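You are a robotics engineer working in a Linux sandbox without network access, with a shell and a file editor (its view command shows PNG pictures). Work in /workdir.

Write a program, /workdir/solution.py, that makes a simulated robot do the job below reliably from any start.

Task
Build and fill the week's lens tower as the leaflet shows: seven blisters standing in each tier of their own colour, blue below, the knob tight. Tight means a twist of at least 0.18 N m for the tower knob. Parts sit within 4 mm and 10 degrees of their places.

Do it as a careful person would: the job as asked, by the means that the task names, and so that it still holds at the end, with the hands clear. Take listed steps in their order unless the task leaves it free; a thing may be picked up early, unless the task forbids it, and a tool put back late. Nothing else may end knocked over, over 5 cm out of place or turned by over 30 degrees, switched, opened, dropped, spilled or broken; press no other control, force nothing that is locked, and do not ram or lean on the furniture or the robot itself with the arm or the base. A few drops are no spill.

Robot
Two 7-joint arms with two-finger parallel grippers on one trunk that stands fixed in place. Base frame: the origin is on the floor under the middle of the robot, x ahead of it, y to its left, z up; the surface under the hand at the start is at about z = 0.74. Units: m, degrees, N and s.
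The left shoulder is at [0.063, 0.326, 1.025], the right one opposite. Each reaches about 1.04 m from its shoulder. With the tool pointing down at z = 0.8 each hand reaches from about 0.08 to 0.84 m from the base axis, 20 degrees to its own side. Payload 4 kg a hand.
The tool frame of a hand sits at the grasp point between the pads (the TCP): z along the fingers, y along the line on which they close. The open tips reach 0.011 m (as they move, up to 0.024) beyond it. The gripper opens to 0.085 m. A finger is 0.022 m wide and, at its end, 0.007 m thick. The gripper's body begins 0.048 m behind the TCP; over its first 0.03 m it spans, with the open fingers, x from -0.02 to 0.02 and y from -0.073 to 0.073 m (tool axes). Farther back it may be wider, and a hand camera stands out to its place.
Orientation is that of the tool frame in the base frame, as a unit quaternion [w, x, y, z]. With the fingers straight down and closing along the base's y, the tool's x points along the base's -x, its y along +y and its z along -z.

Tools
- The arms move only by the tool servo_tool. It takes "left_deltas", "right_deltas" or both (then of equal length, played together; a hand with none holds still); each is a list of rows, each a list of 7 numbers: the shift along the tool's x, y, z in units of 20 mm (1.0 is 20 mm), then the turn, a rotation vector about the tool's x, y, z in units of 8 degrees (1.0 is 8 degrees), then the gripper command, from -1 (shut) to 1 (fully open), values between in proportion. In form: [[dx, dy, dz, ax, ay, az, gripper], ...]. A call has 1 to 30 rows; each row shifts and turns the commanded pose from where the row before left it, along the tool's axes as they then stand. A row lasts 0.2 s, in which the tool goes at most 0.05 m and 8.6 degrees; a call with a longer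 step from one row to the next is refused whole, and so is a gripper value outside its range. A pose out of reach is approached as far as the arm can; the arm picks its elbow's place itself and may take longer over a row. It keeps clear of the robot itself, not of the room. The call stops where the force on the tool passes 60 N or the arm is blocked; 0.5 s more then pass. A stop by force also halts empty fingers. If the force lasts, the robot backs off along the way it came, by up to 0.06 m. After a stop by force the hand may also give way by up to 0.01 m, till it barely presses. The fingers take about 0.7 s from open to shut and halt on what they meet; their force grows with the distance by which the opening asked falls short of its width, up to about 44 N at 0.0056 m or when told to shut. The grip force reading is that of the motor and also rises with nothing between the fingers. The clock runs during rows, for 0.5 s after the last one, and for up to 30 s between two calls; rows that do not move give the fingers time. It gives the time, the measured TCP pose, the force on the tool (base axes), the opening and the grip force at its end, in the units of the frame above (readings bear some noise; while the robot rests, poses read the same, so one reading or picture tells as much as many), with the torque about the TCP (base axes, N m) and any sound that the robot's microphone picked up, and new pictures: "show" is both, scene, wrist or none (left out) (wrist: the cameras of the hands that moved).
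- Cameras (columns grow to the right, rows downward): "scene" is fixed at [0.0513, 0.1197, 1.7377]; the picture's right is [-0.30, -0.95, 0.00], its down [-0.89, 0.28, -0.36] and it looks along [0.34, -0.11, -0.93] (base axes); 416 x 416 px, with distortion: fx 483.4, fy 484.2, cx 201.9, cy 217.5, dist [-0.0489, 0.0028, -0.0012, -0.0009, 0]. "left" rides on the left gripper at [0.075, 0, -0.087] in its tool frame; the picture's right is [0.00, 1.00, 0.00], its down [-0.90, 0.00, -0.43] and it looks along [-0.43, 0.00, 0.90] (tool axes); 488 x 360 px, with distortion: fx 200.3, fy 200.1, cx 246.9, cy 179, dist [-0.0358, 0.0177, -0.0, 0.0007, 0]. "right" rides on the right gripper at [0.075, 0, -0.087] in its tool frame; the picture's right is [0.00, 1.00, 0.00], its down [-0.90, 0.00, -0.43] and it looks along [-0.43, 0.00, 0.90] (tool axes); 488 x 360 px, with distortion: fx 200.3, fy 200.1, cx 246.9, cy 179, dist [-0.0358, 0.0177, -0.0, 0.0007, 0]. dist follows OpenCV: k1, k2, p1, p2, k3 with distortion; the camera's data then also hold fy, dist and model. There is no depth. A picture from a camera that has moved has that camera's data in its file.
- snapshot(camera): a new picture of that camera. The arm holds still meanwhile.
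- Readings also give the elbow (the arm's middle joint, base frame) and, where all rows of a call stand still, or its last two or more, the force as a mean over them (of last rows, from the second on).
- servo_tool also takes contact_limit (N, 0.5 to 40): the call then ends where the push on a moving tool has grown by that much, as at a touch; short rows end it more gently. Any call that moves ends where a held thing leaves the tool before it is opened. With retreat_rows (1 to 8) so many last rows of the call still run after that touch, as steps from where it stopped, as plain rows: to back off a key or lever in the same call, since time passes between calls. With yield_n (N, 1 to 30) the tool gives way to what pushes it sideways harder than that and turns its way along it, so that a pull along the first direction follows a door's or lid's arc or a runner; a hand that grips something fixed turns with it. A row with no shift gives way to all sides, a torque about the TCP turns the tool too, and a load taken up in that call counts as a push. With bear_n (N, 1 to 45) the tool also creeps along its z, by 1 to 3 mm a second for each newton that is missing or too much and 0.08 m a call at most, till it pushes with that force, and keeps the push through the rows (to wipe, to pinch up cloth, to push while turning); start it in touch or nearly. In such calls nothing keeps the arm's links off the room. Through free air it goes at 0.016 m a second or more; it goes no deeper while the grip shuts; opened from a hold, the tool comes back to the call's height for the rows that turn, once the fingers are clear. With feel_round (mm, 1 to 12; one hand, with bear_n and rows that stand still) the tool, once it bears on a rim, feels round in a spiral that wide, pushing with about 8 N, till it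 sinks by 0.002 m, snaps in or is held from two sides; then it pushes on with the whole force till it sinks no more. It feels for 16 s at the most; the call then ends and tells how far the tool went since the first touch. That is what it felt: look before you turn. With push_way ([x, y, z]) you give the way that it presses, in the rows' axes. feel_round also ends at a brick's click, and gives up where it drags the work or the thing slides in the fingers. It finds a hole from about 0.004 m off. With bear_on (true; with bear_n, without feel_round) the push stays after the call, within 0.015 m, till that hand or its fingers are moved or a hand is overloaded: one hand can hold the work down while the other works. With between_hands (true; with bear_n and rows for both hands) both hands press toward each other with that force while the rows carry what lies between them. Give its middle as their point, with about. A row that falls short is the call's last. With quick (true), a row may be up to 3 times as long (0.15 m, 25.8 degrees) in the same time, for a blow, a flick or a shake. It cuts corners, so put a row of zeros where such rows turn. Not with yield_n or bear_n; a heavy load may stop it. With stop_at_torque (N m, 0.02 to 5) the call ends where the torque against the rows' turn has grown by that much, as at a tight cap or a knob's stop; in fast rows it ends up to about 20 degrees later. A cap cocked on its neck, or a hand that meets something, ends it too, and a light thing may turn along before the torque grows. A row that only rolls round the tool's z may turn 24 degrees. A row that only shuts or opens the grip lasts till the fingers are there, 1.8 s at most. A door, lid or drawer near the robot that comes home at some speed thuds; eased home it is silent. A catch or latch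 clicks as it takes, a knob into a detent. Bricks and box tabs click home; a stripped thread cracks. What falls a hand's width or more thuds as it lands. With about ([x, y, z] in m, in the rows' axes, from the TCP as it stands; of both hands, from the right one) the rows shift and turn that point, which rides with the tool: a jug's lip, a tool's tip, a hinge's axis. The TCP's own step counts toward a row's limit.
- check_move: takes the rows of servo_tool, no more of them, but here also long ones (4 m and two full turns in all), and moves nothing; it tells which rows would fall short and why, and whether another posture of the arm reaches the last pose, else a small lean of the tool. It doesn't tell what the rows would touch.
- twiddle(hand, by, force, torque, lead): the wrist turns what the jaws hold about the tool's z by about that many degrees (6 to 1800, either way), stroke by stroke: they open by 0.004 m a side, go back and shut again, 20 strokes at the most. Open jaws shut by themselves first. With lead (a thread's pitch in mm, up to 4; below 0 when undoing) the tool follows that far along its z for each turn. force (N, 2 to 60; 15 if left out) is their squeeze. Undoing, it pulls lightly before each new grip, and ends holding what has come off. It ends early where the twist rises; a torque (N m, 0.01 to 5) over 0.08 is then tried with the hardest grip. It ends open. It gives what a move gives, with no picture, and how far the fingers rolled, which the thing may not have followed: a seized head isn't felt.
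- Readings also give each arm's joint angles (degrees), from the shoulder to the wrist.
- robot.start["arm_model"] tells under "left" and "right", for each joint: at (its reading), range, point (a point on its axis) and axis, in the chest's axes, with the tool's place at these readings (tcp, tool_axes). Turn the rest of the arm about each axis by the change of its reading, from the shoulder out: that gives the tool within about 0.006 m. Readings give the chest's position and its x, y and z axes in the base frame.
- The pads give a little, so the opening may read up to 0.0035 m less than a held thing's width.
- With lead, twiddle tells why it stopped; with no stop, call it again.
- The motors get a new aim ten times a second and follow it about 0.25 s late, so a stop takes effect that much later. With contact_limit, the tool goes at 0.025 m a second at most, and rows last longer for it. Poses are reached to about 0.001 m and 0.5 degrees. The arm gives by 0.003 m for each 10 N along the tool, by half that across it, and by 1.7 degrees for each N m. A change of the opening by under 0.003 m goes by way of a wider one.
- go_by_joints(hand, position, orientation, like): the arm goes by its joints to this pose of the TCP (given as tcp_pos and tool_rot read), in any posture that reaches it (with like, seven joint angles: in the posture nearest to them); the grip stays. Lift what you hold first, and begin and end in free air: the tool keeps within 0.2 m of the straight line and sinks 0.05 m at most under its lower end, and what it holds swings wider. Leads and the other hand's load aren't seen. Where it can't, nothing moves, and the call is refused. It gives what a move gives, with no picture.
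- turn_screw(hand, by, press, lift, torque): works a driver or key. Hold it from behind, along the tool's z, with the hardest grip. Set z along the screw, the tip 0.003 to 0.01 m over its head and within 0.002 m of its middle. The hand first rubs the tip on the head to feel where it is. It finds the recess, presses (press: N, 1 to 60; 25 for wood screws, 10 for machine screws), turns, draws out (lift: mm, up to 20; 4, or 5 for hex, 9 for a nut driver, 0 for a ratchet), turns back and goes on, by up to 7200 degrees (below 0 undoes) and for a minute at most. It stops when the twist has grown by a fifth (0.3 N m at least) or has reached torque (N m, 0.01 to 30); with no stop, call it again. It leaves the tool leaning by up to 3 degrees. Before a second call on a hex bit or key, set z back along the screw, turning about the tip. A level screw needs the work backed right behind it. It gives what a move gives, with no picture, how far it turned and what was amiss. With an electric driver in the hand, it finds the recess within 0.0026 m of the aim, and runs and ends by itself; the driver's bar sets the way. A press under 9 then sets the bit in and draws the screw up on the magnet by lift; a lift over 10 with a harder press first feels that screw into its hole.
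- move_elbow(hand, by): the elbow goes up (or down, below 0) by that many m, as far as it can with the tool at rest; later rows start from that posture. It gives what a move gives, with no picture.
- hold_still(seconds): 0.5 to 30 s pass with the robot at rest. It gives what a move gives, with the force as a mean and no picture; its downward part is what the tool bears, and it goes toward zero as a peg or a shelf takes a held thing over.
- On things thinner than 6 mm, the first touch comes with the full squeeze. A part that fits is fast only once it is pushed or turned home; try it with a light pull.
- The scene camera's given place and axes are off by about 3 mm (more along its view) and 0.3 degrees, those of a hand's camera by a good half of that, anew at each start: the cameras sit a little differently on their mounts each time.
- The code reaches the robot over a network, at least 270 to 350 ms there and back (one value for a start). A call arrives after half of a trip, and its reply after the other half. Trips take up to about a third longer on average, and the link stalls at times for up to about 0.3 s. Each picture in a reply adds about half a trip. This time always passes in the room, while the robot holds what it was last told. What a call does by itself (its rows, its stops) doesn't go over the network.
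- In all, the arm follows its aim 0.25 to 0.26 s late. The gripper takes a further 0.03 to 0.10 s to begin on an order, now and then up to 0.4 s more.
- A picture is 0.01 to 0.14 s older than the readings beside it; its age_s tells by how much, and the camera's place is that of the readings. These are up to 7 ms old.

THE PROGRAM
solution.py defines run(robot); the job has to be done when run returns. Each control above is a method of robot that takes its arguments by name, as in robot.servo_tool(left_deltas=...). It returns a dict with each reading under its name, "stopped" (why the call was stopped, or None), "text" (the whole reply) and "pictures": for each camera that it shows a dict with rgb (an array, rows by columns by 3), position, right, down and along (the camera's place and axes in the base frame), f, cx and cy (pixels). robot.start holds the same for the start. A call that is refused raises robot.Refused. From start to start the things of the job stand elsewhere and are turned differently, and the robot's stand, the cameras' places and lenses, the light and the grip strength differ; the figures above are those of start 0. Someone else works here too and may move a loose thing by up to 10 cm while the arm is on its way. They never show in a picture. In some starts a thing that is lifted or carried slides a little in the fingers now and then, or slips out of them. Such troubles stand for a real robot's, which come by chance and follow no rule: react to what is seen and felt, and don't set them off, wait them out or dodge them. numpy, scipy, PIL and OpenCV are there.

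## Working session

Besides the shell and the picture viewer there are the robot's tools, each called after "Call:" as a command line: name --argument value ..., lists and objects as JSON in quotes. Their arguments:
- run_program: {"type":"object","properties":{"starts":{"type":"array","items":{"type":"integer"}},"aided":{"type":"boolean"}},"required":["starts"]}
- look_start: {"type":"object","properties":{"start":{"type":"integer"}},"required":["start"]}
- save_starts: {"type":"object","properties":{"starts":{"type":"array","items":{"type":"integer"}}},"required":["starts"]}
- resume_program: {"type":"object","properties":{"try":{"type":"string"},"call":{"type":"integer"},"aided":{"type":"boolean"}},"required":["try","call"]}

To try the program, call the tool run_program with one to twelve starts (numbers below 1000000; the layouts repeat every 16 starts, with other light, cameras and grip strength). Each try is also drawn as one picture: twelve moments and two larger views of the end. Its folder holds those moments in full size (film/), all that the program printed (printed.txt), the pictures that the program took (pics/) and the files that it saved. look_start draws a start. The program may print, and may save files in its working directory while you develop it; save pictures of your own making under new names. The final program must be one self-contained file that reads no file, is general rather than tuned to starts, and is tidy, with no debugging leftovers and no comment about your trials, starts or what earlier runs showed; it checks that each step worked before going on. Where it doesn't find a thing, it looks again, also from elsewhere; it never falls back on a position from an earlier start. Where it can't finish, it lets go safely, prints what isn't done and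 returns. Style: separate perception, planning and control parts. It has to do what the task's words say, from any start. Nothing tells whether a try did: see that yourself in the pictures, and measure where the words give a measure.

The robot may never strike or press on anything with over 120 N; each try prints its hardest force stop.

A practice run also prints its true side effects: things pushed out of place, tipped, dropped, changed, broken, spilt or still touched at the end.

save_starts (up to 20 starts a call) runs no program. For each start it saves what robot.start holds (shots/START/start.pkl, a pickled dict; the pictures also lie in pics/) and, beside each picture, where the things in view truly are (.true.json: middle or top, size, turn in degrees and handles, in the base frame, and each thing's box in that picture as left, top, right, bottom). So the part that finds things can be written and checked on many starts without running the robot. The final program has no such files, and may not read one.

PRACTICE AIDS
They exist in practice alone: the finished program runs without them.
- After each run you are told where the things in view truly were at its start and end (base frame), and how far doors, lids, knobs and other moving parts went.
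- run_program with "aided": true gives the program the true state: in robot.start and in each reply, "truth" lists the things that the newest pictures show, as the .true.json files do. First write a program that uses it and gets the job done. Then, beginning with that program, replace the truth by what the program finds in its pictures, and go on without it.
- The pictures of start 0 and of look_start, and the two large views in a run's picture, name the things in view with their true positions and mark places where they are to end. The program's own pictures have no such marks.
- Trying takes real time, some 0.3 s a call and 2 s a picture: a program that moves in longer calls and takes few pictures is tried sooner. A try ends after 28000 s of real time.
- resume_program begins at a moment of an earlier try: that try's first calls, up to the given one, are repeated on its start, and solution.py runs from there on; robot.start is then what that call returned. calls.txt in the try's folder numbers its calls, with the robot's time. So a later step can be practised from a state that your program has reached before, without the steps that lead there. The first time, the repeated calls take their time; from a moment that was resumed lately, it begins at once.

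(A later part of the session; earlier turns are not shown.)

Call:
run_program --starts '[200,201,202,203,204,205,206,207,208,209,210,211]' --aided false

```text
start 200: the program ran to its end; ended at 3078 s after 1323 calls; force stops 0; side effects: none; picture: runs/030_start200/film.png
truly, at the start (base frame, m): tower foot middle [0.571, 0.05, 0.829], turned -90.0 degrees; blue tier middle [0.596, 0.218, 0.765], turned -90.0 degrees; spacer ring middle [0.683, 0.317, 0.757], turned 13.0 degrees; blue lens blister middle [0.476, 0.165, 0.775], turned 0.0 degrees; blue lens blister middle [0.476, 0.217, 0.775], turned 0.0 degrees; blue lens blister middle [0.476, 0.269, 0.775], turned 0.0 degrees; blue lens blister middle [0.476, 0.321, 0.775], turned 0.0 degrees; blue lens blister middle [0.396, 0.191, 0.775], turned 0.0 degrees; blue lens blister middle [0.396, 0.243, 0.775], turned 0.0 degrees; blue lens blister middle [0.396, 0.295, 0.775], turned 0.0 degrees; purple tier middle [0.596, -0.118, 0.765], turned -90.0 degrees; spacer ring middle [0.384, -0.243, 0.761], turned -178.0 degrees; purple lens blister middle [0.476, -0.065, 0.775], turned -180.0 degrees; purple lens blister middle [0.476, -0.117, 0.775], turned -180.0 degrees; purple lens blister middle [0.476, -0.169, 0.775], turned -180.0 degrees; purple lens blister middle [0.476, -0.221, 0.775], turned -180.0 degrees
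truly, at the end (base frame, m): tower foot middle [0.571, 0.05, 0.829], turned -90.0 degrees; blue tier middle [0.571, 0.05, 0.781], turned -91.0 degrees; spacer ring middle [0.571, 0.05, 0.871], turned 15.0 degrees; blue lens blister middle [0.531, 0.051, 0.791], turned 179.0 degrees; blue lens blister middle [0.547, 0.082, 0.791], turned 128.0 degrees; blue lens blister middle [0.581, 0.089, 0.791], turned 76.0 degrees; blue lens blister middle [0.608, 0.066, 0.791], turned 25.0 degrees; purple tier middle [0.571, 0.05, 0.841], turned -89.0 degrees; spacer ring middle [0.571, 0.05, 0.811], turned -98.0 degrees; purple lens blister middle [0.53, 0.05, 0.851], turned -180.0 degrees; purple lens blister middle [0.545, 0.082, 0.851], turned 129.0 degrees; purple lens blister middle [0.579, 0.09, 0.851], turned 78.0 degrees; dust cover middle [0.57, 0.05, 0.892], turned -93.0 degrees; tower knob middle [0.41, -0.608, 0.756], turned 78.0 degrees; folded grey t-shirt middle [0.549, 0.548, 0.769], turned -89.0 degrees; folded grey t-shirt middle [0.556, 0.551, 0.749], turned -91.0 degrees
the blue blister slipped out of the left hand
the knob slipped out of the right hand
the knob is nowhere to be seen
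the knob is nowhere to be seen
the knob is nowhere to be seen
the knob is nowhere to be seen
the knob is nowhere to be seen
Stopped: the knob is not on the post. Not done: the knob.

start 201: the program ran to its end; ended at 1235 s after 620 calls; force stops 0; side effects: none; picture: runs/030_start201/film.png
truly, at the start (base frame, m): tower foot middle [0.456, -0.038, 0.829], turned 2.0 degrees; blue tier middle [0.496, 0.118, 0.765], turned -90.0 degrees; spacer ring middle [0.579, 0.23, 0.759], turned 125.0 degrees; blue lens blister middle [0.376, 0.065, 0.775], turned 0.0 degrees; blue lens blister middle [0.376, 0.117, 0.775], turned 0.0 degrees; blue lens blister middle [0.376, 0.169, 0.775], turned 0.0 degrees; blue lens blister middle [0.376, 0.221, 0.775], turned 0.0 degrees; blue lens blister middle [0.296, 0.091, 0.775], turned 0.0 degrees; blue lens blister middle [0.296, 0.143, 0.775], turned 0.0 degrees; blue lens blister middle [0.296, 0.195, 0.775], turned 0.0 degrees; purple tier middle [0.496, -0.218, 0.765], turned -90.0 degrees; spacer ring middle [0.403, -0.426, 0.753], turned -75.0 degrees; purple lens blister middle [0.376, -0.165, 0.775], turned -180.0 degrees; purple lens blister middle [0.376, -0.217, 0.775], turned -180.0 degrees; purple lens blister middle [0.376, -0.269, 0.775], turned -180.0 degrees; purple lens blister middle [0.376, -0.321, 0.775], turned -180.0 degrees
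truly, at the end (base frame, m): tower foot middle [0.456, -0.037, 0.829], turned 2.0 degrees; blue tier middle [0.456, -0.037, 0.781], turned -100.0 degrees; purple tier middle [0.456, -0.038, 0.841], turned -99.0 degrees; purple lens blister middle [0.416, -0.031, 0.851], turned 171.0 degrees; dust cover middle [0.456, -0.038, 0.892], turned -90.0 degrees; tower knob middle [0.456, -0.037, 0.91], turned 9.0 degrees; folded grey t-shirt middle [0.449, 0.448, 0.769], turned -89.0 degrees; folded grey t-shirt middle [0.456, 0.451, 0.749], turned -91.0 degrees
the left arm did not arrive (out of reach)
The tower is built and filled, and the knob is tight.

start 202: the program ran to its end; ended at 1317 s after 656 calls; force stops 0; side effects: none; picture: runs/030_start202/film.png
truly, at the start (base frame, m): tower foot middle [0.471, 0.05, 0.829], turned -90.0 degrees; blue tier middle [0.483, 0.236, 0.765], turned -84.0 degrees; spacer ring middle [0.549, 0.34, 0.761], turned -63.0 degrees; blue lens blister middle [0.376, 0.165, 0.775], turned 0.0 degrees; blue lens blister middle [0.376, 0.217, 0.775], turned 0.0 degrees; blue lens blister middle [0.376, 0.269, 0.775], turned 0.0 degrees; blue lens blister middle [0.376, 0.321, 0.775], turned 0.0 degrees; blue lens blister middle [0.296, 0.191, 0.775], turned 0.0 degrees; blue lens blister middle [0.296, 0.243, 0.775], turned 0.0 degrees; blue lens blister middle [0.296, 0.295, 0.775], turned 0.0 degrees; purple tier middle [0.496, -0.118, 0.765], turned -90.0 degrees; spacer ring middle [0.518, -0.375, 0.753], turned -81.0 degrees; purple lens blister middle [0.376, -0.065, 0.775], turned -180.0 degrees; purple lens blister middle [0.376, -0.117, 0.775], turned -180.0 degrees; purple lens blister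 middle [0.376, -0.169, 0.775], turned -180.0 degrees; purple lens blister middle [0.376, -0.221, 0.775], turned -180.0 degrees
truly, at the end (base frame, m): tower foot middle [0.471, 0.051, 0.829], turned -90.0 degrees; blue tier middle [0.471, 0.051, 0.781], turned -91.0 degrees; purple tier middle [0.471, 0.051, 0.841], turned -90.0 degrees; purple lens blister middle [0.43, 0.051, 0.851], turned -180.0 degrees; dust cover middle [0.47, 0.051, 0.892], turned 103.0 degrees; tower knob middle [0.471, 0.051, 0.91], turned 16.0 degrees; folded grey t-shirt middle [0.449, 0.548, 0.769], turned -89.0 degrees; folded grey t-shirt middle [0.456, 0.551, 0.749], turned -91.0 degrees
the blue blister slipped out of the left hand
The tower is built and filled, and the knob is tight.

start 203: the program ran to its end; ended at 1636 s after 759 calls; force stops 0; side effects: none; picture: runs/030_start203/film.png
truly, at the start (base frame, m): tower foot middle [0.594, -0.054, 0.829], turned 13.0 degrees; blue tier middle [0.596, 0.118, 0.765], turned -90.0 degrees; spacer ring middle [0.656, 0.216, 0.761], turned -172.0 degrees; blue lens blister middle [0.476, 0.065, 0.775], turned 0.0 degrees; blue lens blister middle [0.476, 0.117, 0.775], turned 0.0 degrees; blue lens blister middle [0.476, 0.169, 0.775], turned 0.0 degrees; blue lens blister middle [0.476, 0.221, 0.775], turned 0.0 degrees; blue lens blister middle [0.396, 0.091, 0.775], turned 0.0 degrees; blue lens blister middle [0.396, 0.143, 0.775], turned 0.0 degrees; blue lens blister middle [0.396, 0.195, 0.775], turned 0.0 degrees; purple tier middle [0.685, -0.375, 0.763], turned -156.0 degrees; spacer ring middle [0.384, -0.408, 0.753], turned -123.0 degrees; purple lens blister middle [0.476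, -0.165, 0.775], turned -180.0 degrees; purple lens blister middle [0.476, -0.217, 0.775], turned -180.0 degrees; purple lens blister middle [0.476, -0.269, 0.775], turned -180.0 degrees; purple lens blister middle [0.476, -0.321, 0.775], turned -180.0 degrees
truly, at the end (base frame, m): tower foot middle [0.594, -0.054, 0.829], turned 12.0 degrees; blue tier middle [0.594, -0.053, 0.781], turned -39.0 degrees; blue lens blister middle [0.553, -0.053, 0.791], turned -180.0 degrees; purple tier middle [0.594, -0.054, 0.841], turned -143.0 degrees; purple lens blister middle [0.568, -0.084, 0.851], turned -130.0 degrees; purple lens blister middle [0.554, -0.052, 0.851], turned 178.0 degrees; dust cover middle [0.594, -0.054, 0.892], turned -90.0 degrees; tower knob middle [0.594, -0.054, 0.91], turned -71.0 degrees; folded grey t-shirt middle [0.549, 0.448, 0.769], turned -89.0 degrees; folded grey t-shirt middle [0.556, 0.451, 0.749], turned -91.0 degrees
the blue blister slipped out of the right hand
the purple blister slipped out of the right hand
the purple blister slipped out of the right hand
The tower is built and filled, and the knob is tight.

start 204: the program ran to its end; ended at 1376 s after 662 calls; force stops 0; side effects: none; picture: runs/030_start204/film.png
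truly, at the start (base frame, m): tower foot middle [0.521, 0.05, 0.829], turned -90.0 degrees; blue tier middle [0.555, 0.216, 0.765], turned -63.0 degrees; spacer ring middle [0.305, 0.331, 0.761], turned 99.0 degrees; blue lens blister middle [0.426, 0.165, 0.775], turned 0.0 degrees; blue lens blister middle [0.426, 0.217, 0.775], turned 0.0 degrees; blue lens blister middle [0.426, 0.269, 0.775], turned 0.0 degrees; blue lens blister middle [0.426, 0.321, 0.775], turned 0.0 degrees; blue lens blister middle [0.346, 0.191, 0.775], turned 0.0 degrees; blue lens blister middle [0.346, 0.243, 0.775], turned 0.0 degrees; blue lens blister middle [0.346, 0.295, 0.775], turned 0.0 degrees; purple tier middle [0.546, -0.118, 0.765], turned -90.0 degrees; spacer ring middle [0.301, -0.219, 0.761], turned -166.0 degrees; purple lens blister middle [0.426, -0.065, 0.775], turned -180.0 degrees; purple lens blister middle [0.426, -0.117, 0.775], turned -180.0 degrees; purple lens blister middle [0.426, -0.169, 0.775], turned -180.0 degrees; purple lens blister middle [0.426, -0.221, 0.775], turned -180.0 degrees
truly, at the end (base frame, m): tower foot middle [0.521, 0.05, 0.829], turned -90.0 degrees; blue tier middle [0.522, 0.05, 0.781], turned -90.0 degrees; blue lens blister middle [0.482, 0.051, 0.791], turned 180.0 degrees; blue lens blister middle [0.498, 0.082, 0.791], turned 128.0 degrees; blue lens blister middle [0.53, 0.089, 0.791], turned 77.0 degrees; purple tier middle [0.522, 0.05, 0.841], turned -37.0 degrees; dust cover middle [0.521, 0.05, 0.892], turned -86.0 degrees; tower knob middle [0.521, 0.05, 0.91], turned 43.0 degrees; folded grey t-shirt middle [0.499, 0.548, 0.769], turned -89.0 degrees; folded grey t-shirt middle [0.506, 0.551, 0.749], turned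 -91.0 degrees
the purple blister slipped out of the right hand
the purple blister slipped out of the right hand
the lid slipped out of the left hand
The tower is built and filled, and the knob is tight.

start 205: the program ran to its end; ended at 1314 s after 632 calls; force stops 0; side effects: none; picture: runs/030_start205/film.png
truly, at the start (base frame, m): tower foot middle [0.521, 0.05, 0.829], turned -90.0 degrees; blue tier middle [0.56, 0.227, 0.765], turned -5.0 degrees; spacer ring middle [0.494, 0.322, 0.761], turned 15.0 degrees; blue lens blister middle [0.426, 0.165, 0.775], turned 0.0 degrees; blue lens blister middle [0.426, 0.217, 0.775], turned 0.0 degrees; blue lens blister middle [0.426, 0.269, 0.775], turned 0.0 degrees; blue lens blister middle [0.426, 0.321, 0.775], turned 0.0 degrees; blue lens blister middle [0.346, 0.191, 0.775], turned 0.0 degrees; blue lens blister middle [0.346, 0.243, 0.775], turned 0.0 degrees; blue lens blister middle [0.346, 0.295, 0.775], turned 0.0 degrees; purple tier middle [0.546, -0.118, 0.765], turned -90.0 degrees; spacer ring middle [0.517, -0.227, 0.761], turned 24.0 degrees; purple lens blister middle [0.426, -0.065, 0.775], turned -180.0 degrees; purple lens blister middle [0.426, -0.117, 0.775], turned -180.0 degrees; purple lens blister middle [0.426, -0.169, 0.775], turned -180.0 degrees; purple lens blister middle [0.426, -0.221, 0.775], turned -180.0 degrees
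truly, at the end (base frame, m): tower foot middle [0.521, 0.05, 0.829], turned -90.0 degrees; blue tier middle [0.521, 0.05, 0.781], turned -38.0 degrees; purple tier middle [0.521, 0.05, 0.841], turned -89.0 degrees; dust cover middle [0.521, 0.05, 0.892], turned -67.0 degrees; tower knob middle [0.521, 0.05, 0.91], turned -138.0 degrees; folded grey t-shirt middle [0.499, 0.548, 0.769], turned -89.0 degrees; folded grey t-shirt middle [0.506, 0.551, 0.749], turned -91.0 degrees
The tower is built and filled, and the knob is tight.

start 206: the program ran to its end; ended at 1268 s after 596 calls; force stops 0; side effects: none; picture: runs/030_start206/film.png
truly, at the start (base frame, m): tower foot middle [0.521, 0.05, 0.829], turned -90.0 degrees; blue tier middle [0.569, 0.204, 0.765], turned -8.0 degrees; spacer ring middle [0.7, 0.309, 0.753], turned -74.0 degrees; blue lens blister middle [0.426, 0.165, 0.775], turned 0.0 degrees; blue lens blister middle [0.426, 0.217, 0.775], turned 0.0 degrees; blue lens blister middle [0.426, 0.269, 0.775], turned 0.0 degrees; blue lens blister middle [0.426, 0.321, 0.775], turned 0.0 degrees; blue lens blister middle [0.346, 0.191, 0.775], turned 0.0 degrees; blue lens blister middle [0.346, 0.243, 0.775], turned 0.0 degrees; purple tier middle [0.546, -0.118, 0.765], turned -90.0 degrees; spacer ring middle [0.707, -0.266, 0.753], turned 95.0 degrees; purple lens blister middle [0.426, -0.065, 0.775], turned -180.0 degrees; purple lens blister middle [0.426, -0.117, 0.775], turned -180.0 degrees; purple lens blister middle [0.426, -0.169, 0.775], turned -180.0 degrees; purple lens blister middle [0.426, -0.221, 0.775], turned -180.0 degrees; purple lens blister middle [0.346, -0.091, 0.775], turned -180.0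 degrees
truly, at the end (base frame, m): tower foot middle [0.521, 0.051, 0.829], turned -90.0 degrees; blue tier middle [0.521, 0.051, 0.781], turned -38.0 degrees; purple tier middle [0.521, 0.051, 0.841], turned -90.0 degrees; dust cover middle [0.521, 0.051, 0.892], turned 16.0 degrees; tower knob middle [0.521, 0.051, 0.91], turned -124.0 degrees; folded grey t-shirt middle [0.499, 0.548, 0.769], turned -89.0 degrees; folded grey t-shirt middle [0.506, 0.551, 0.749], turned -91.0 degrees
The tower is built and filled, and the knob is tight.

start 207: the program ran to its end; ended at 1220 s after 589 calls; force stops 0; side effects: none; picture: runs/030_start207/film.png
truly, at the start (base frame, m): tower foot middle [0.471, 0.1, 0.829], turned -90.0 degrees; blue tier middle [0.496, 0.268, 0.765], turned -90.0 degrees; spacer ring middle [0.483, 0.374, 0.761], turned -21.0 degrees; blue lens blister middle [0.376, 0.215, 0.775], turned 0.0 degrees; blue lens blister middle [0.376, 0.267, 0.775], turned 0.0 degrees; blue lens blister middle [0.376, 0.319, 0.775], turned 0.0 degrees; blue lens blister middle [0.376, 0.371, 0.775], turned 0.0 degrees; blue lens blister middle [0.296, 0.241, 0.775], turned 0.0 degrees; blue lens blister middle [0.296, 0.293, 0.775], turned 0.0 degrees; blue lens blister middle [0.296, 0.345, 0.775], turned 0.0 degrees; purple tier middle [0.496, -0.068, 0.765], turned -90.0 degrees; spacer ring middle [0.555, -0.179, 0.761], turned -7.0 degrees; purple lens blister middle [0.376, -0.015, 0.775], turned 180.0 degrees; purple lens blister middle [0.376, -0.067, 0.775], turned 180.0 degrees; purple lens blister middle [0.376, -0.119, 0.775], turned 180.0 degrees; purple lens blister middle [0.376, -0.171, 0.775], turned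 180.0 degrees
truly, at the end (base frame, m): tower foot middle [0.471, 0.1, 0.829], turned -90.0 degrees; blue tier middle [0.471, 0.1, 0.781], turned -90.0 degrees; blue lens blister middle [0.431, 0.1, 0.791], turned 180.0 degrees; blue lens blister middle [0.446, 0.132, 0.791], turned 129.0 degrees; blue lens blister middle [0.48, 0.14, 0.791], turned 77.0 degrees; blue lens blister middle [0.507, 0.118, 0.791], turned 26.0 degrees; purple tier middle [0.471, 0.1, 0.841], turned -90.0 degrees; purple lens blister middle [0.431, 0.101, 0.851], turned 180.0 degrees; purple lens blister middle [0.446, 0.132, 0.851], turned 128.0 degrees; purple lens blister middle [0.48, 0.139, 0.851], turned 77.0 degrees; purple lens blister middle [0.507, 0.118, 0.851], turned 25.0 degrees; purple lens blister middle [0.446, 0.07, 0.851], turned -128.0 degrees; dust cover middle [0.471, 0.1, 0.892], turned -86.0 degrees; tower knob middle [0.471, 0.1, 0.91], turned -178.0 degrees; folded grey t-shirt middle [0.45, 0.598, 0.769], turned -89.0 degrees; folded grey t-shirt middle [0.457, 0.601, 0.749], turned -91.0 degrees
The tower is built and filled, and the knob is tight.

start 208: the program ran to its end; ended at 1261 s after 579 calls; force stops 0; side effects: none; picture: runs/030_start208/film.png
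truly, at the start (base frame, m): tower foot middle [0.471, 0.05, 0.829], turned -90.0 degrees; blue tier middle [0.494, 0.257, 0.765], turned -38.0 degrees; spacer ring middle [0.247, 0.346, 0.761], turned 165.0 degrees; blue lens blister middle [0.376, 0.165, 0.775], turned 0.0 degrees; blue lens blister middle [0.376, 0.217, 0.775], turned 0.0 degrees; blue lens blister middle [0.376, 0.269, 0.775], turned 0.0 degrees; blue lens blister middle [0.376, 0.321, 0.775], turned 0.0 degrees; blue lens blister middle [0.296, 0.191, 0.775], turned 0.0 degrees; blue lens blister middle [0.296, 0.243, 0.775], turned 0.0 degrees; blue lens blister middle [0.296, 0.295, 0.775], turned 0.0 degrees; purple tier middle [0.496, -0.118, 0.765], turned -90.0 degrees; spacer ring middle [0.314, -0.308, 0.753], turned -132.0 degrees; purple lens blister middle [0.376, -0.065, 0.775], turned -180.0 degrees; purple lens blister middle [0.376, -0.117, 0.775], turned -180.0 degrees; purple lens blister middle [0.376, -0.169, 0.775], turned -180.0 degrees; purple lens blister middle [0.376, -0.221, 0.775], turned -180.0 degrees
truly, at the end (base frame, m): tower foot middle [0.471, 0.05, 0.829], turned -90.0 degrees; blue tier middle [0.471, 0.051, 0.781], turned -39.0 degrees; purple tier middle [0.471, 0.051, 0.841], turned -89.0 degrees; purple lens blister middle [0.43, 0.05, 0.851], turned -179.0 degrees; dust cover middle [0.471, 0.05, 0.892], turned -86.0 degrees; tower knob middle [0.471, 0.05, 0.91], turned -7.0 degrees; folded grey t-shirt middle [0.449, 0.548, 0.769], turned -89.0 degrees; folded grey t-shirt middle [0.456, 0.551, 0.749], turned -91.0 degrees
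The tower is built and filled, and the knob is tight.

start 209: the program ran to its end; ended at 1261 s after 607 calls; force stops 0; side effects: none; picture: runs/030_start209/film.png
truly, at the start (base frame, m): tower foot middle [0.471, 0.05, 0.829], turned -90.0 degrees; blue tier middle [0.496, 0.218, 0.765], turned -90.0 degrees; spacer ring middle [0.531, 0.33, 0.761], turned -90.0 degrees; blue lens blister middle [0.376, 0.165, 0.775], turned 0.0 degrees; blue lens blister middle [0.376, 0.217, 0.775], turned 0.0 degrees; blue lens blister middle [0.376, 0.269, 0.775], turned 0.0 degrees; blue lens blister middle [0.376, 0.321, 0.775], turned 0.0 degrees; blue lens blister middle [0.296, 0.191, 0.775], turned 0.0 degrees; blue lens blister middle [0.296, 0.243, 0.775], turned 0.0 degrees; blue lens blister middle [0.296, 0.295, 0.775], turned 0.0 degrees; purple tier middle [0.474, -0.131, 0.765], turned -95.0 degrees; spacer ring middle [0.473, -0.261, 0.761], turned -20.0 degrees; purple lens blister middle [0.376, -0.065, 0.775], turned 180.0 degrees; purple lens blister middle [0.376, -0.117, 0.775], turned 180.0 degrees; purple lens blister middle [0.376, -0.169, 0.775], turned 180.0 degrees; purple lens blister middle [0.376, -0.221, 0.775], turned 180.0 degrees
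truly, at the end (base frame, m): tower foot middle [0.471, 0.05, 0.829], turned -90.0 degrees; blue tier middle [0.471, 0.05, 0.781], turned -89.0 degrees; blue lens blister middle [0.446, 0.018, 0.791], turned -127.0 degrees; blue lens blister middle [0.431, 0.049, 0.791], turned -179.0 degrees; purple tier middle [0.471, 0.05, 0.841], turned -90.0 degrees; purple lens blister middle [0.48, 0.011, 0.851], turned -76.0 degrees; purple lens blister middle [0.447, 0.019, 0.851], turned -129.0 degrees; purple lens blister middle [0.431, 0.05, 0.851], turned 180.0 degrees; dust cover middle [0.471, 0.05, 0.892], turned -87.0 degrees; tower knob middle [0.471, 0.05, 0.91], turned 104.0 degrees; folded grey t-shirt middle [0.45, 0.548, 0.769], turned -89.0 degrees; folded grey t-shirt middle [0.457, 0.551, 0.749], turned -91.0 degrees
the purple blister slipped out of the right hand
The tower is built and filled, and the knob is tight.

start 210: the program ran to its end; ended at 1319 s after 605 calls; force stops 0; side effects: none; picture: runs/030_start210/film.png
truly, at the start (base frame, m): tower foot middle [0.531, 0.0, 0.829], turned -90.0 degrees; blue tier middle [0.567, 0.184, 0.765], turned 94.0 degrees; spacer ring middle [0.59, 0.28, 0.761], turned -90.0 degrees; blue lens blister middle [0.435, 0.115, 0.775], turned 0.0 degrees; blue lens blister middle [0.435, 0.167, 0.775], turned 0.0 degrees; blue lens blister middle [0.435, 0.219, 0.775], turned 0.0 degrees; blue lens blister middle [0.435, 0.271, 0.775], turned 0.0 degrees; blue lens blister middle [0.355, 0.141, 0.775], turned 0.0 degrees; blue lens blister middle [0.355, 0.193, 0.775], turned 0.0 degrees; blue lens blister middle [0.355, 0.245, 0.775], turned 0.0 degrees; purple tier middle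 [0.596, -0.36, 0.762], turned -107.0 degrees; spacer ring middle [0.399, -0.333, 0.757], turned 56.0 degrees; purple lens blister middle [0.436, -0.115, 0.775], turned -180.0 degrees; purple lens blister middle [0.436, -0.167, 0.775], turned -180.0 degrees; purple lens blister middle [0.436, -0.219, 0.775], turned -180.0 degrees; purple lens blister middle [0.436, -0.271, 0.775], turned -180.0 degrees
truly, at the end (base frame, m): tower foot middle [0.531, -0.001, 0.829], turned -90.0 degrees; blue tier middle [0.531, -0.001, 0.781], turned 63.0 degrees; blue lens blister middle [0.491, 0.001, 0.791], turned 178.0 degrees; purple tier middle [0.531, 0.0, 0.841], turned -90.0 degrees; purple lens blister middle [0.506, -0.032, 0.851], turned -130.0 degrees; purple lens blister middle [0.491, 0.0, 0.851], turned 179.0 degrees; purple lens blister middle [0.506, 0.031, 0.851], turned 129.0 degrees; dust cover middle [0.531, 0.0, 0.892], turned -85.0 degrees; tower knob middle [0.531, -0.001, 0.91], turned -64.0 degrees; folded grey t-shirt middle [0.499, 0.498, 0.769], turned -89.0 degrees; folded grey t-shirt middle [0.506, 0.501, 0.749], turned -91.0 degrees
the spacer slipped out of the right hand
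The tower is built and filled, and the knob is tight.

start 211: the program ran to its end; ended at 1310 s after 620 calls; force stops 0; side effects: none; picture: runs/030_start211/film.png
truly, at the start (base frame, m): tower foot middle [0.471, 0.0, 0.829], turned -90.0 degrees; blue tier middle [0.518, 0.165, 0.765], turned 83.0 degrees; spacer ring middle [0.462, 0.297, 0.761], turned -177.0 degrees; blue lens blister middle [0.376, 0.115, 0.775], turned 0.0 degrees; blue lens blister middle [0.376, 0.167, 0.775], turned 0.0 degrees; blue lens blister middle [0.376, 0.219, 0.775], turned 0.0 degrees; blue lens blister middle [0.376, 0.271, 0.775], turned 0.0 degrees; blue lens blister middle [0.296, 0.141, 0.775], turned 0.0 degrees; blue lens blister middle [0.296, 0.193, 0.775], turned 0.0 degrees; blue lens blister middle [0.296, 0.245, 0.775], turned 0.0 degrees; purple tier middle [0.496, -0.168, 0.765], turned -90.0 degrees; spacer ring middle [0.25, -0.307, 0.761], turned 158.0 degrees; purple lens blister middle [0.376, -0.115, 0.775], turned -180.0 degrees; purple lens blister middle [0.376, -0.167, 0.775], turned -180.0 degrees; purple lens blister middle [0.376, -0.219, 0.775], turned -180.0 degrees; purple lens blister middle [0.376, -0.271, 0.775], turned -180.0 degrees
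truly, at the end (base frame, m): tower foot middle [0.471, 0.0, 0.829], turned -90.0 degrees; blue tier middle [0.471, 0.0, 0.781], turned 65.0 degrees; blue lens blister middle [0.447, -0.031, 0.791], turned -127.0 degrees; blue lens blister middle [0.431, -0.001, 0.791], turned -180.0 degrees; purple tier middle [0.471, 0.001, 0.841], turned -90.0 degrees; purple lens blister middle [0.431, 0.0, 0.851], turned -179.0 degrees; purple lens blister middle [0.447, -0.031, 0.851], turned -128.0 degrees; dust cover middle [0.472, 0.0, 0.892], turned -85.0 degrees; tower knob middle [0.471, 0.0, 0.91], turned 85.0 degrees; folded grey t-shirt middle [0.449, 0.498, 0.769], turned -89.0 degrees; folded grey t-shirt middle [0.456, 0.501, 0.749], turned -91.0 degrees
The tower is built and filled, and the knob is tight.
```

View /workdir/runs/030_start200/film.png

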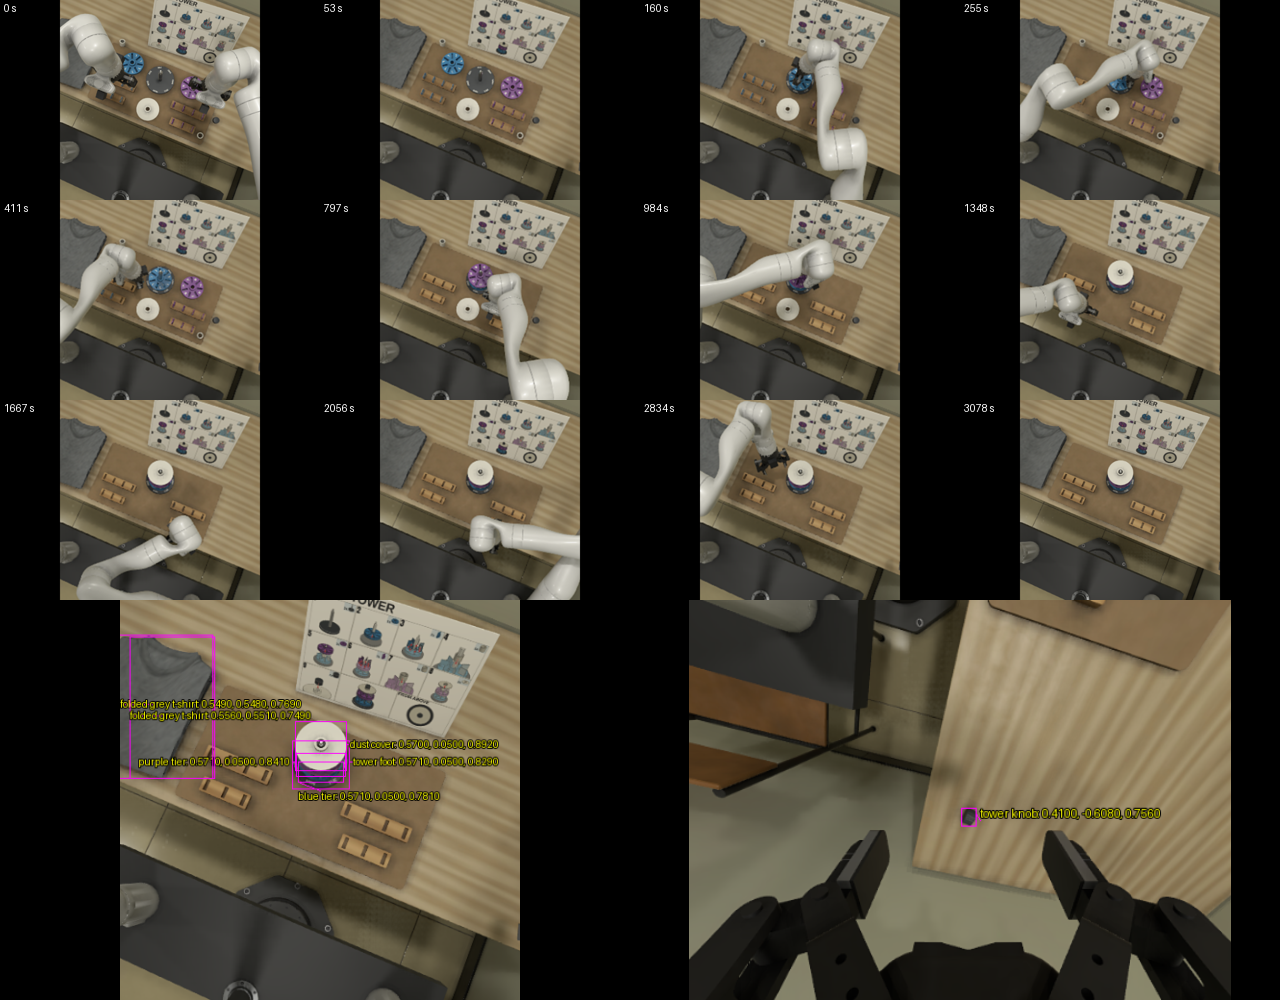

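```bash
cd /workdir; ls runs/030_start200 runs/030_start200/pics | head -30; ls runs/030_start200/pics | wc -l; sed -n 1,3p runs/030_start200/calls.txt | cut -c1-250; cat runs/030_start200/printed.txt | head -20
```

```text
runs/030_start200:
calls.txt
film
film.png
pics
printed.txt
solution.py

runs/030_start200/pics:
000_left.json
000_left.png
000_right.json
000_right.png
000_scene.json
000_scene.png
004_left.json
004_left.png
008_left.json
008_left.png
015_right.json
015_right.png
018_right.json
018_right.png
025_right.json
025_right.png
029_right.json
029_right.png
032_right.json
032_right.png
036_right.json
618
1 1.9 s go_by_joints
2 2.3 s check_move
3 3.9 s servo_tool
the blue blister slipped out of the left hand
the knob slipped out of the right hand
the knob is nowhere to be seen
the knob is nowhere to be seen
the knob is nowhere to be seen
the knob is nowhere to be seen
the knob is nowhere to be seen
Stopped: the knob is not on the post. Not done: the knob.
```

```bash
cd /workdir && cp solution.py tmp/final_030.py && cp -r src tmp/src_030 && cat src/f_control.py
```

```text
# ======================================================================================
# Control
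# ======================================================================================

WIDE_OPEN = 0.085
SLIP_NOTICE = 4  # rows that pass before the robot reports a lost part
HOME_JOINTS = {'left': [-20, 20, -45, 95, 15, 75, 150], 'right': [-35, 20, -65, 95, 20, 78, 147]}


class Trouble(Exception):
    """A step did not work; the message says what was seen or felt."""


class Slipped(Trouble):
    """The part in the hand has left it."""


class Arm:
    """One arm with its gripper and its camera."""

    def __init__(self, robot, name):
        self.robot, self.name, self.side = robot, name, 1 if name == 'left' else -1
        self.mount, self.asked_opening, self.yaw = Mount(), WIDE_OPEN, 0.0
        self.load, self.grip, self.hold, self.offset = None, None, None, np.zeros(3)
        self.read(robot.start)

    def call(self, control, **arguments):
        try:
            return getattr(self.robot, control)(**arguments)
        except self.robot.Refused as refusal:
            raise Trouble(f'{control} was refused: {refusal}') from None

    def read(self, reply):
        w, x, y, z = reply[self.name + '_tool_rot']
        self.tool = pose(reply[self.name + '_tcp_pos'] + self.offset, Rotation.from_quat([x, y, z, w]).as_matrix())
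        self.yaw += wrap(heading(self.tool) - self.yaw)
        self.opening = reply[self.name + '_opening']
        self.force = np.array(reply[self.name + '_ft_force'])
        self.joints = np.array(reply[self.name + '_joint angles'])
        return reply

    def look(self):
        """Takes a picture. The camera's place tells the hand's better than the readings do."""
        view = View(self.call('snapshot', camera=self.name)['pictures'][self.name], self.opening, self.mount)
        self.offset += (place(view.tool) - place(self.tool)) / 2
        self.tool = view.tool
        return view

    def points(self):
        """Points on the hand and on what it holds, in the tool's frame."""
        points = hand_points(self.opening if self.load else self.asked_opening)
        return np.vstack([points, carry(self.hold, skin_points(self.load.shape))]) if self.load else points

    def rows(self, tools):
        grip = float(np.clip(2 * self.asked_opening / WIDE_OPEN - 1, -1, 1))
        steps = [step_of(inverse(a) @ b) for a, b in zip([self.tool, *tools], tools)]
        return [[*map(float, step[:3] / 0.02), *map(float, np.degrees(step[3:]) / 8), grip] for step in steps]

    def follow(self, tools, **options):
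        """Runs through poses that are a row apart. Gives the reason of a stop, or None."""
        rows = self.rows(tools)
        for first in range(0, len(rows), 30):
            yaw = self.yaw + sum(wrap(heading(b) - heading(a))
                                 for a, b in zip([self.tool, *tools[first:]], tools[first:first + 30]))
            track = [self.tool, *tools[first:first + 30]]
            reply = self.call('servo_tool', **{self.name + '_deltas': rows[first:first + 30]}, **options)
            self.yaw = (self.yaw + yaw) / 2 if reply['stopped'] else yaw
            self.read(reply)
            if self.load and (self.opening < self.grip.width / 2 or 'left the tool' in (reply['stopped'] or '')):
                reached = np.argmin([np.linalg.norm(place(tool) - place(self.tool)) for tool in track])
                part = self.unload(track[max(reached - SLIP_NOTICE, 0)])
                raise Slipped(f'the {part.name} slipped out of the {self.name} hand')
            if reply['stopped']:
                return reply['stopped']
        return None

    def move(self, target, step=0.03, **options):
        """A straight move with little turning."""
        yaw = self.yaw + wrap(heading(target) - self.yaw)
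        return self.follow(between(self.tool, self.yaw, target, yaw, step), **options)

    def rise(self, height, step=0.03):
        if height > self.tool[2, 3]:
            self.move(at_height(self.tool, height), step)

    def settle(self, target, within, tries=4):
        """Corrects the pose until it is level within `within` of the target."""
        for _ in range(tries):
            if apart(self.tool, target) < within and abs(self.tool[2, 3] - target[2, 3]) < within + MM:
                break
            if np.linalg.norm(self.force) > 5:
                break
            self.move(target)

    def routes(self, target, solids, avoid=None):
        """Yields the clear ways to a pose, the best first."""
        for yaw, circle_to_avoid in product(wound_yaws(target, self.side, self.yaw), [avoid, None][not avoid:]):
            route = plan_route(self.tool, self.yaw, target, yaw, self.points(), solids,
                               0.03 if self.load else 0.045, circle_to_avoid)
            if route:
                yield route

    def effort(self, tool):
        return strain(tool, self.side) + abs(wound_yaws(tool, self.side, self.yaw)[0] - self.yaw) / 400

    def can_follow(self, tools):
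        picks = np.unique(np.linspace(0, len(tools) - 1, min(len(tools), 30)).round().astype(int))
        try:
            reply = self.call('check_move', **{self.name + '_deltas': self.rows([tools[i] for i in picks])})
        except Trouble:
            return False
        return 'every row is in reach' in reply['text']

    def drive(self, route):
        stopped = self.follow(route)
        miss = step_of(inverse(route[-1]) @ self.tool)
        if stopped or np.linalg.norm(miss[:3]) > 0.012 or np.linalg.norm(miss[3:]) > np.radians(4):
            raise Trouble(f'the {self.name} arm did not arrive ({stopped or "out of reach"})')

    def set_opening(self, opening):
        self.asked_opening = opening
        self.follow([self.tool])

    def unload(self, tool):
        """Notes that the part left the hand at that pose, and gives the part."""
        part, self.load = self.load, None
        part.pose = tool @ self.hold
        return part

    def let_go(self, spare):
        part = self.unload(self.tool)
        self.set_opening(self.grip.width + spare)
        return part

    def twist(self, degrees, torque):
        """Turns the knob between the fingers; gives how far, and whether the torque was reached."""
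        reply = self.read(self.call('twiddle', hand=self.name, by=degrees, force=15, torque=torque,
                                    lead=KNOB.pitch / MM))
        self.asked_opening = self.opening
        return abs(reply.get('fingers rolled', 0)), 'rose to the torque' in (reply['stopped'] or '')

    def go_home(self):
        """Goes to the arm's own side, elbow up, with the last joint unwound, if there is a way."""
        self.rise(1.03)
        for x, y, z in ((0.42, 0.27, 1.07), (0.5, 0.22, 1.14), (0.42, 0.36, 1.12)):
            try:
                self.read(self.call('go_by_joints', hand=self.name, position=[x, self.side * y, z],
                                    orientation=[0, 0, 1, 0], like=HOME_JOINTS[self.name]))
            except Trouble:
                continue
            self.yaw = heading(self.tool)
            return

    def wrist_is_flipped(self):
        return self.joints[5] < 0

    def rest_pose(self):
        return shift(0.36, self.side * 0.46, 1.06) @ attitude(self.side * 75)


class Arms:
    """Both arms. One works at a time, and its ways keep clear of what the scene holds."""

    def __init__(self, robot, scene):
        self.scene, self.both = scene, [Arm(robot, 'left'), Arm(robot, 'right')]

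    def ranked(self, position, poses=()):
        """The arm on that side of the tower first, unless the poses are much easier for the other."""
        side = np.sign(position[1] - (self.scene.foot.pose[1, 3] if self.scene.stack else 0))
        return sorted(self.both, key=lambda arm: (arm.side != side) + sum(strain(tool, arm.side) for tool in poses))

    def make_way_for(self, arm):
        for other in self.both:
            if other is not arm and apart(other.tool, other.rest_pose()) > 0.02:
                self.travel(other, [other.rest_pose()])
        return arm

    def travel(self, arm, targets, then=None, avoid=None):
        """Goes to the first of the targets from which the arm can go on, and gives its number."""
        solids = [*self.scene.solids(), floor_at(TABLE_TOP)]
        for fresh_posture in (not arm.load and arm.wrist_is_flipped(), True):
            if fresh_posture and targets:
                arm.go_home()
            for number, target in enumerate(targets):
                for route in arm.routes(target, solids, avoid):
                    if arm.can_follow(route + ([then[number]] if then else [])):
                        arm.drive(route)
                        return number
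                note('no way', arm.name, number, brief(target))  #D
        raise Trouble(f'the {arm.name} arm finds no way')

    def view_poses(self, arm, position, distance, slant, yaws, leans):
        """Poses that show a place, the easiest and clearest first."""
        solids, points = self.scene.solids(), arm.points()
        tools, costs = [], []
        for extra, lean, yaw in product((0, 0.04, 0.09), leans, yaws):
            tool = look_pose(position, distance + extra, yaw, lean, slant)
            eye = place(tool @ CAMERA_SEAT)
            sight = np.linspace(position + unit(eye - position) * 0.05, eye, 20)
            if clearance([tool], points, solids) > 0.018:
                tools.append(tool)
                costs.append(arm.effort(tool) + 12 * extra + abs(lean - leans[0]) / 50
                             + 1.5 * (clearance([pose()], sight, solids) < 0.01))
        return [tools[i] for i in np.argsort(costs)]

    def look_at(self, arm, position, distance=0.27, slant=8.0, leans=(0, 15)):
        """A picture of a place, from `slant` plus one of the leans off the vertical."""
        self.travel(arm, self.view_poses(arm, position, distance, slant, range(0, 360, 30), leans)[:8])
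        return arm.look()

    def look_around(self, arm, position, earlier=()):
        """Up to three pictures of a place, from sides that are neither alike nor opposite."""
        arm.asked_opening, views = WIDE_OPEN, []

        def differs(yaw, others, by, period):
            return all(abs(wrap(yaw - heading(view.tool), period)) > by for view in others)

        for _ in range(3):
            yaws = [yaw for yaw in range(0, 360, 15) if differs(yaw, views, 50, 360) and differs(yaw, views, 35, 180)]
            best = [yaw for yaw in yaws if differs(yaw, views, 95, 360) and differs(yaw, earlier, 25, 360)]
            try:
                self.travel(arm, [tool for choice in (best, yaws)
                                  for tool in self.view_poses(arm, position, 0.21, 14, choice, (15, 0))[:4]])
            except Trouble:
                break
            views.append(arm.look())
        return views
```

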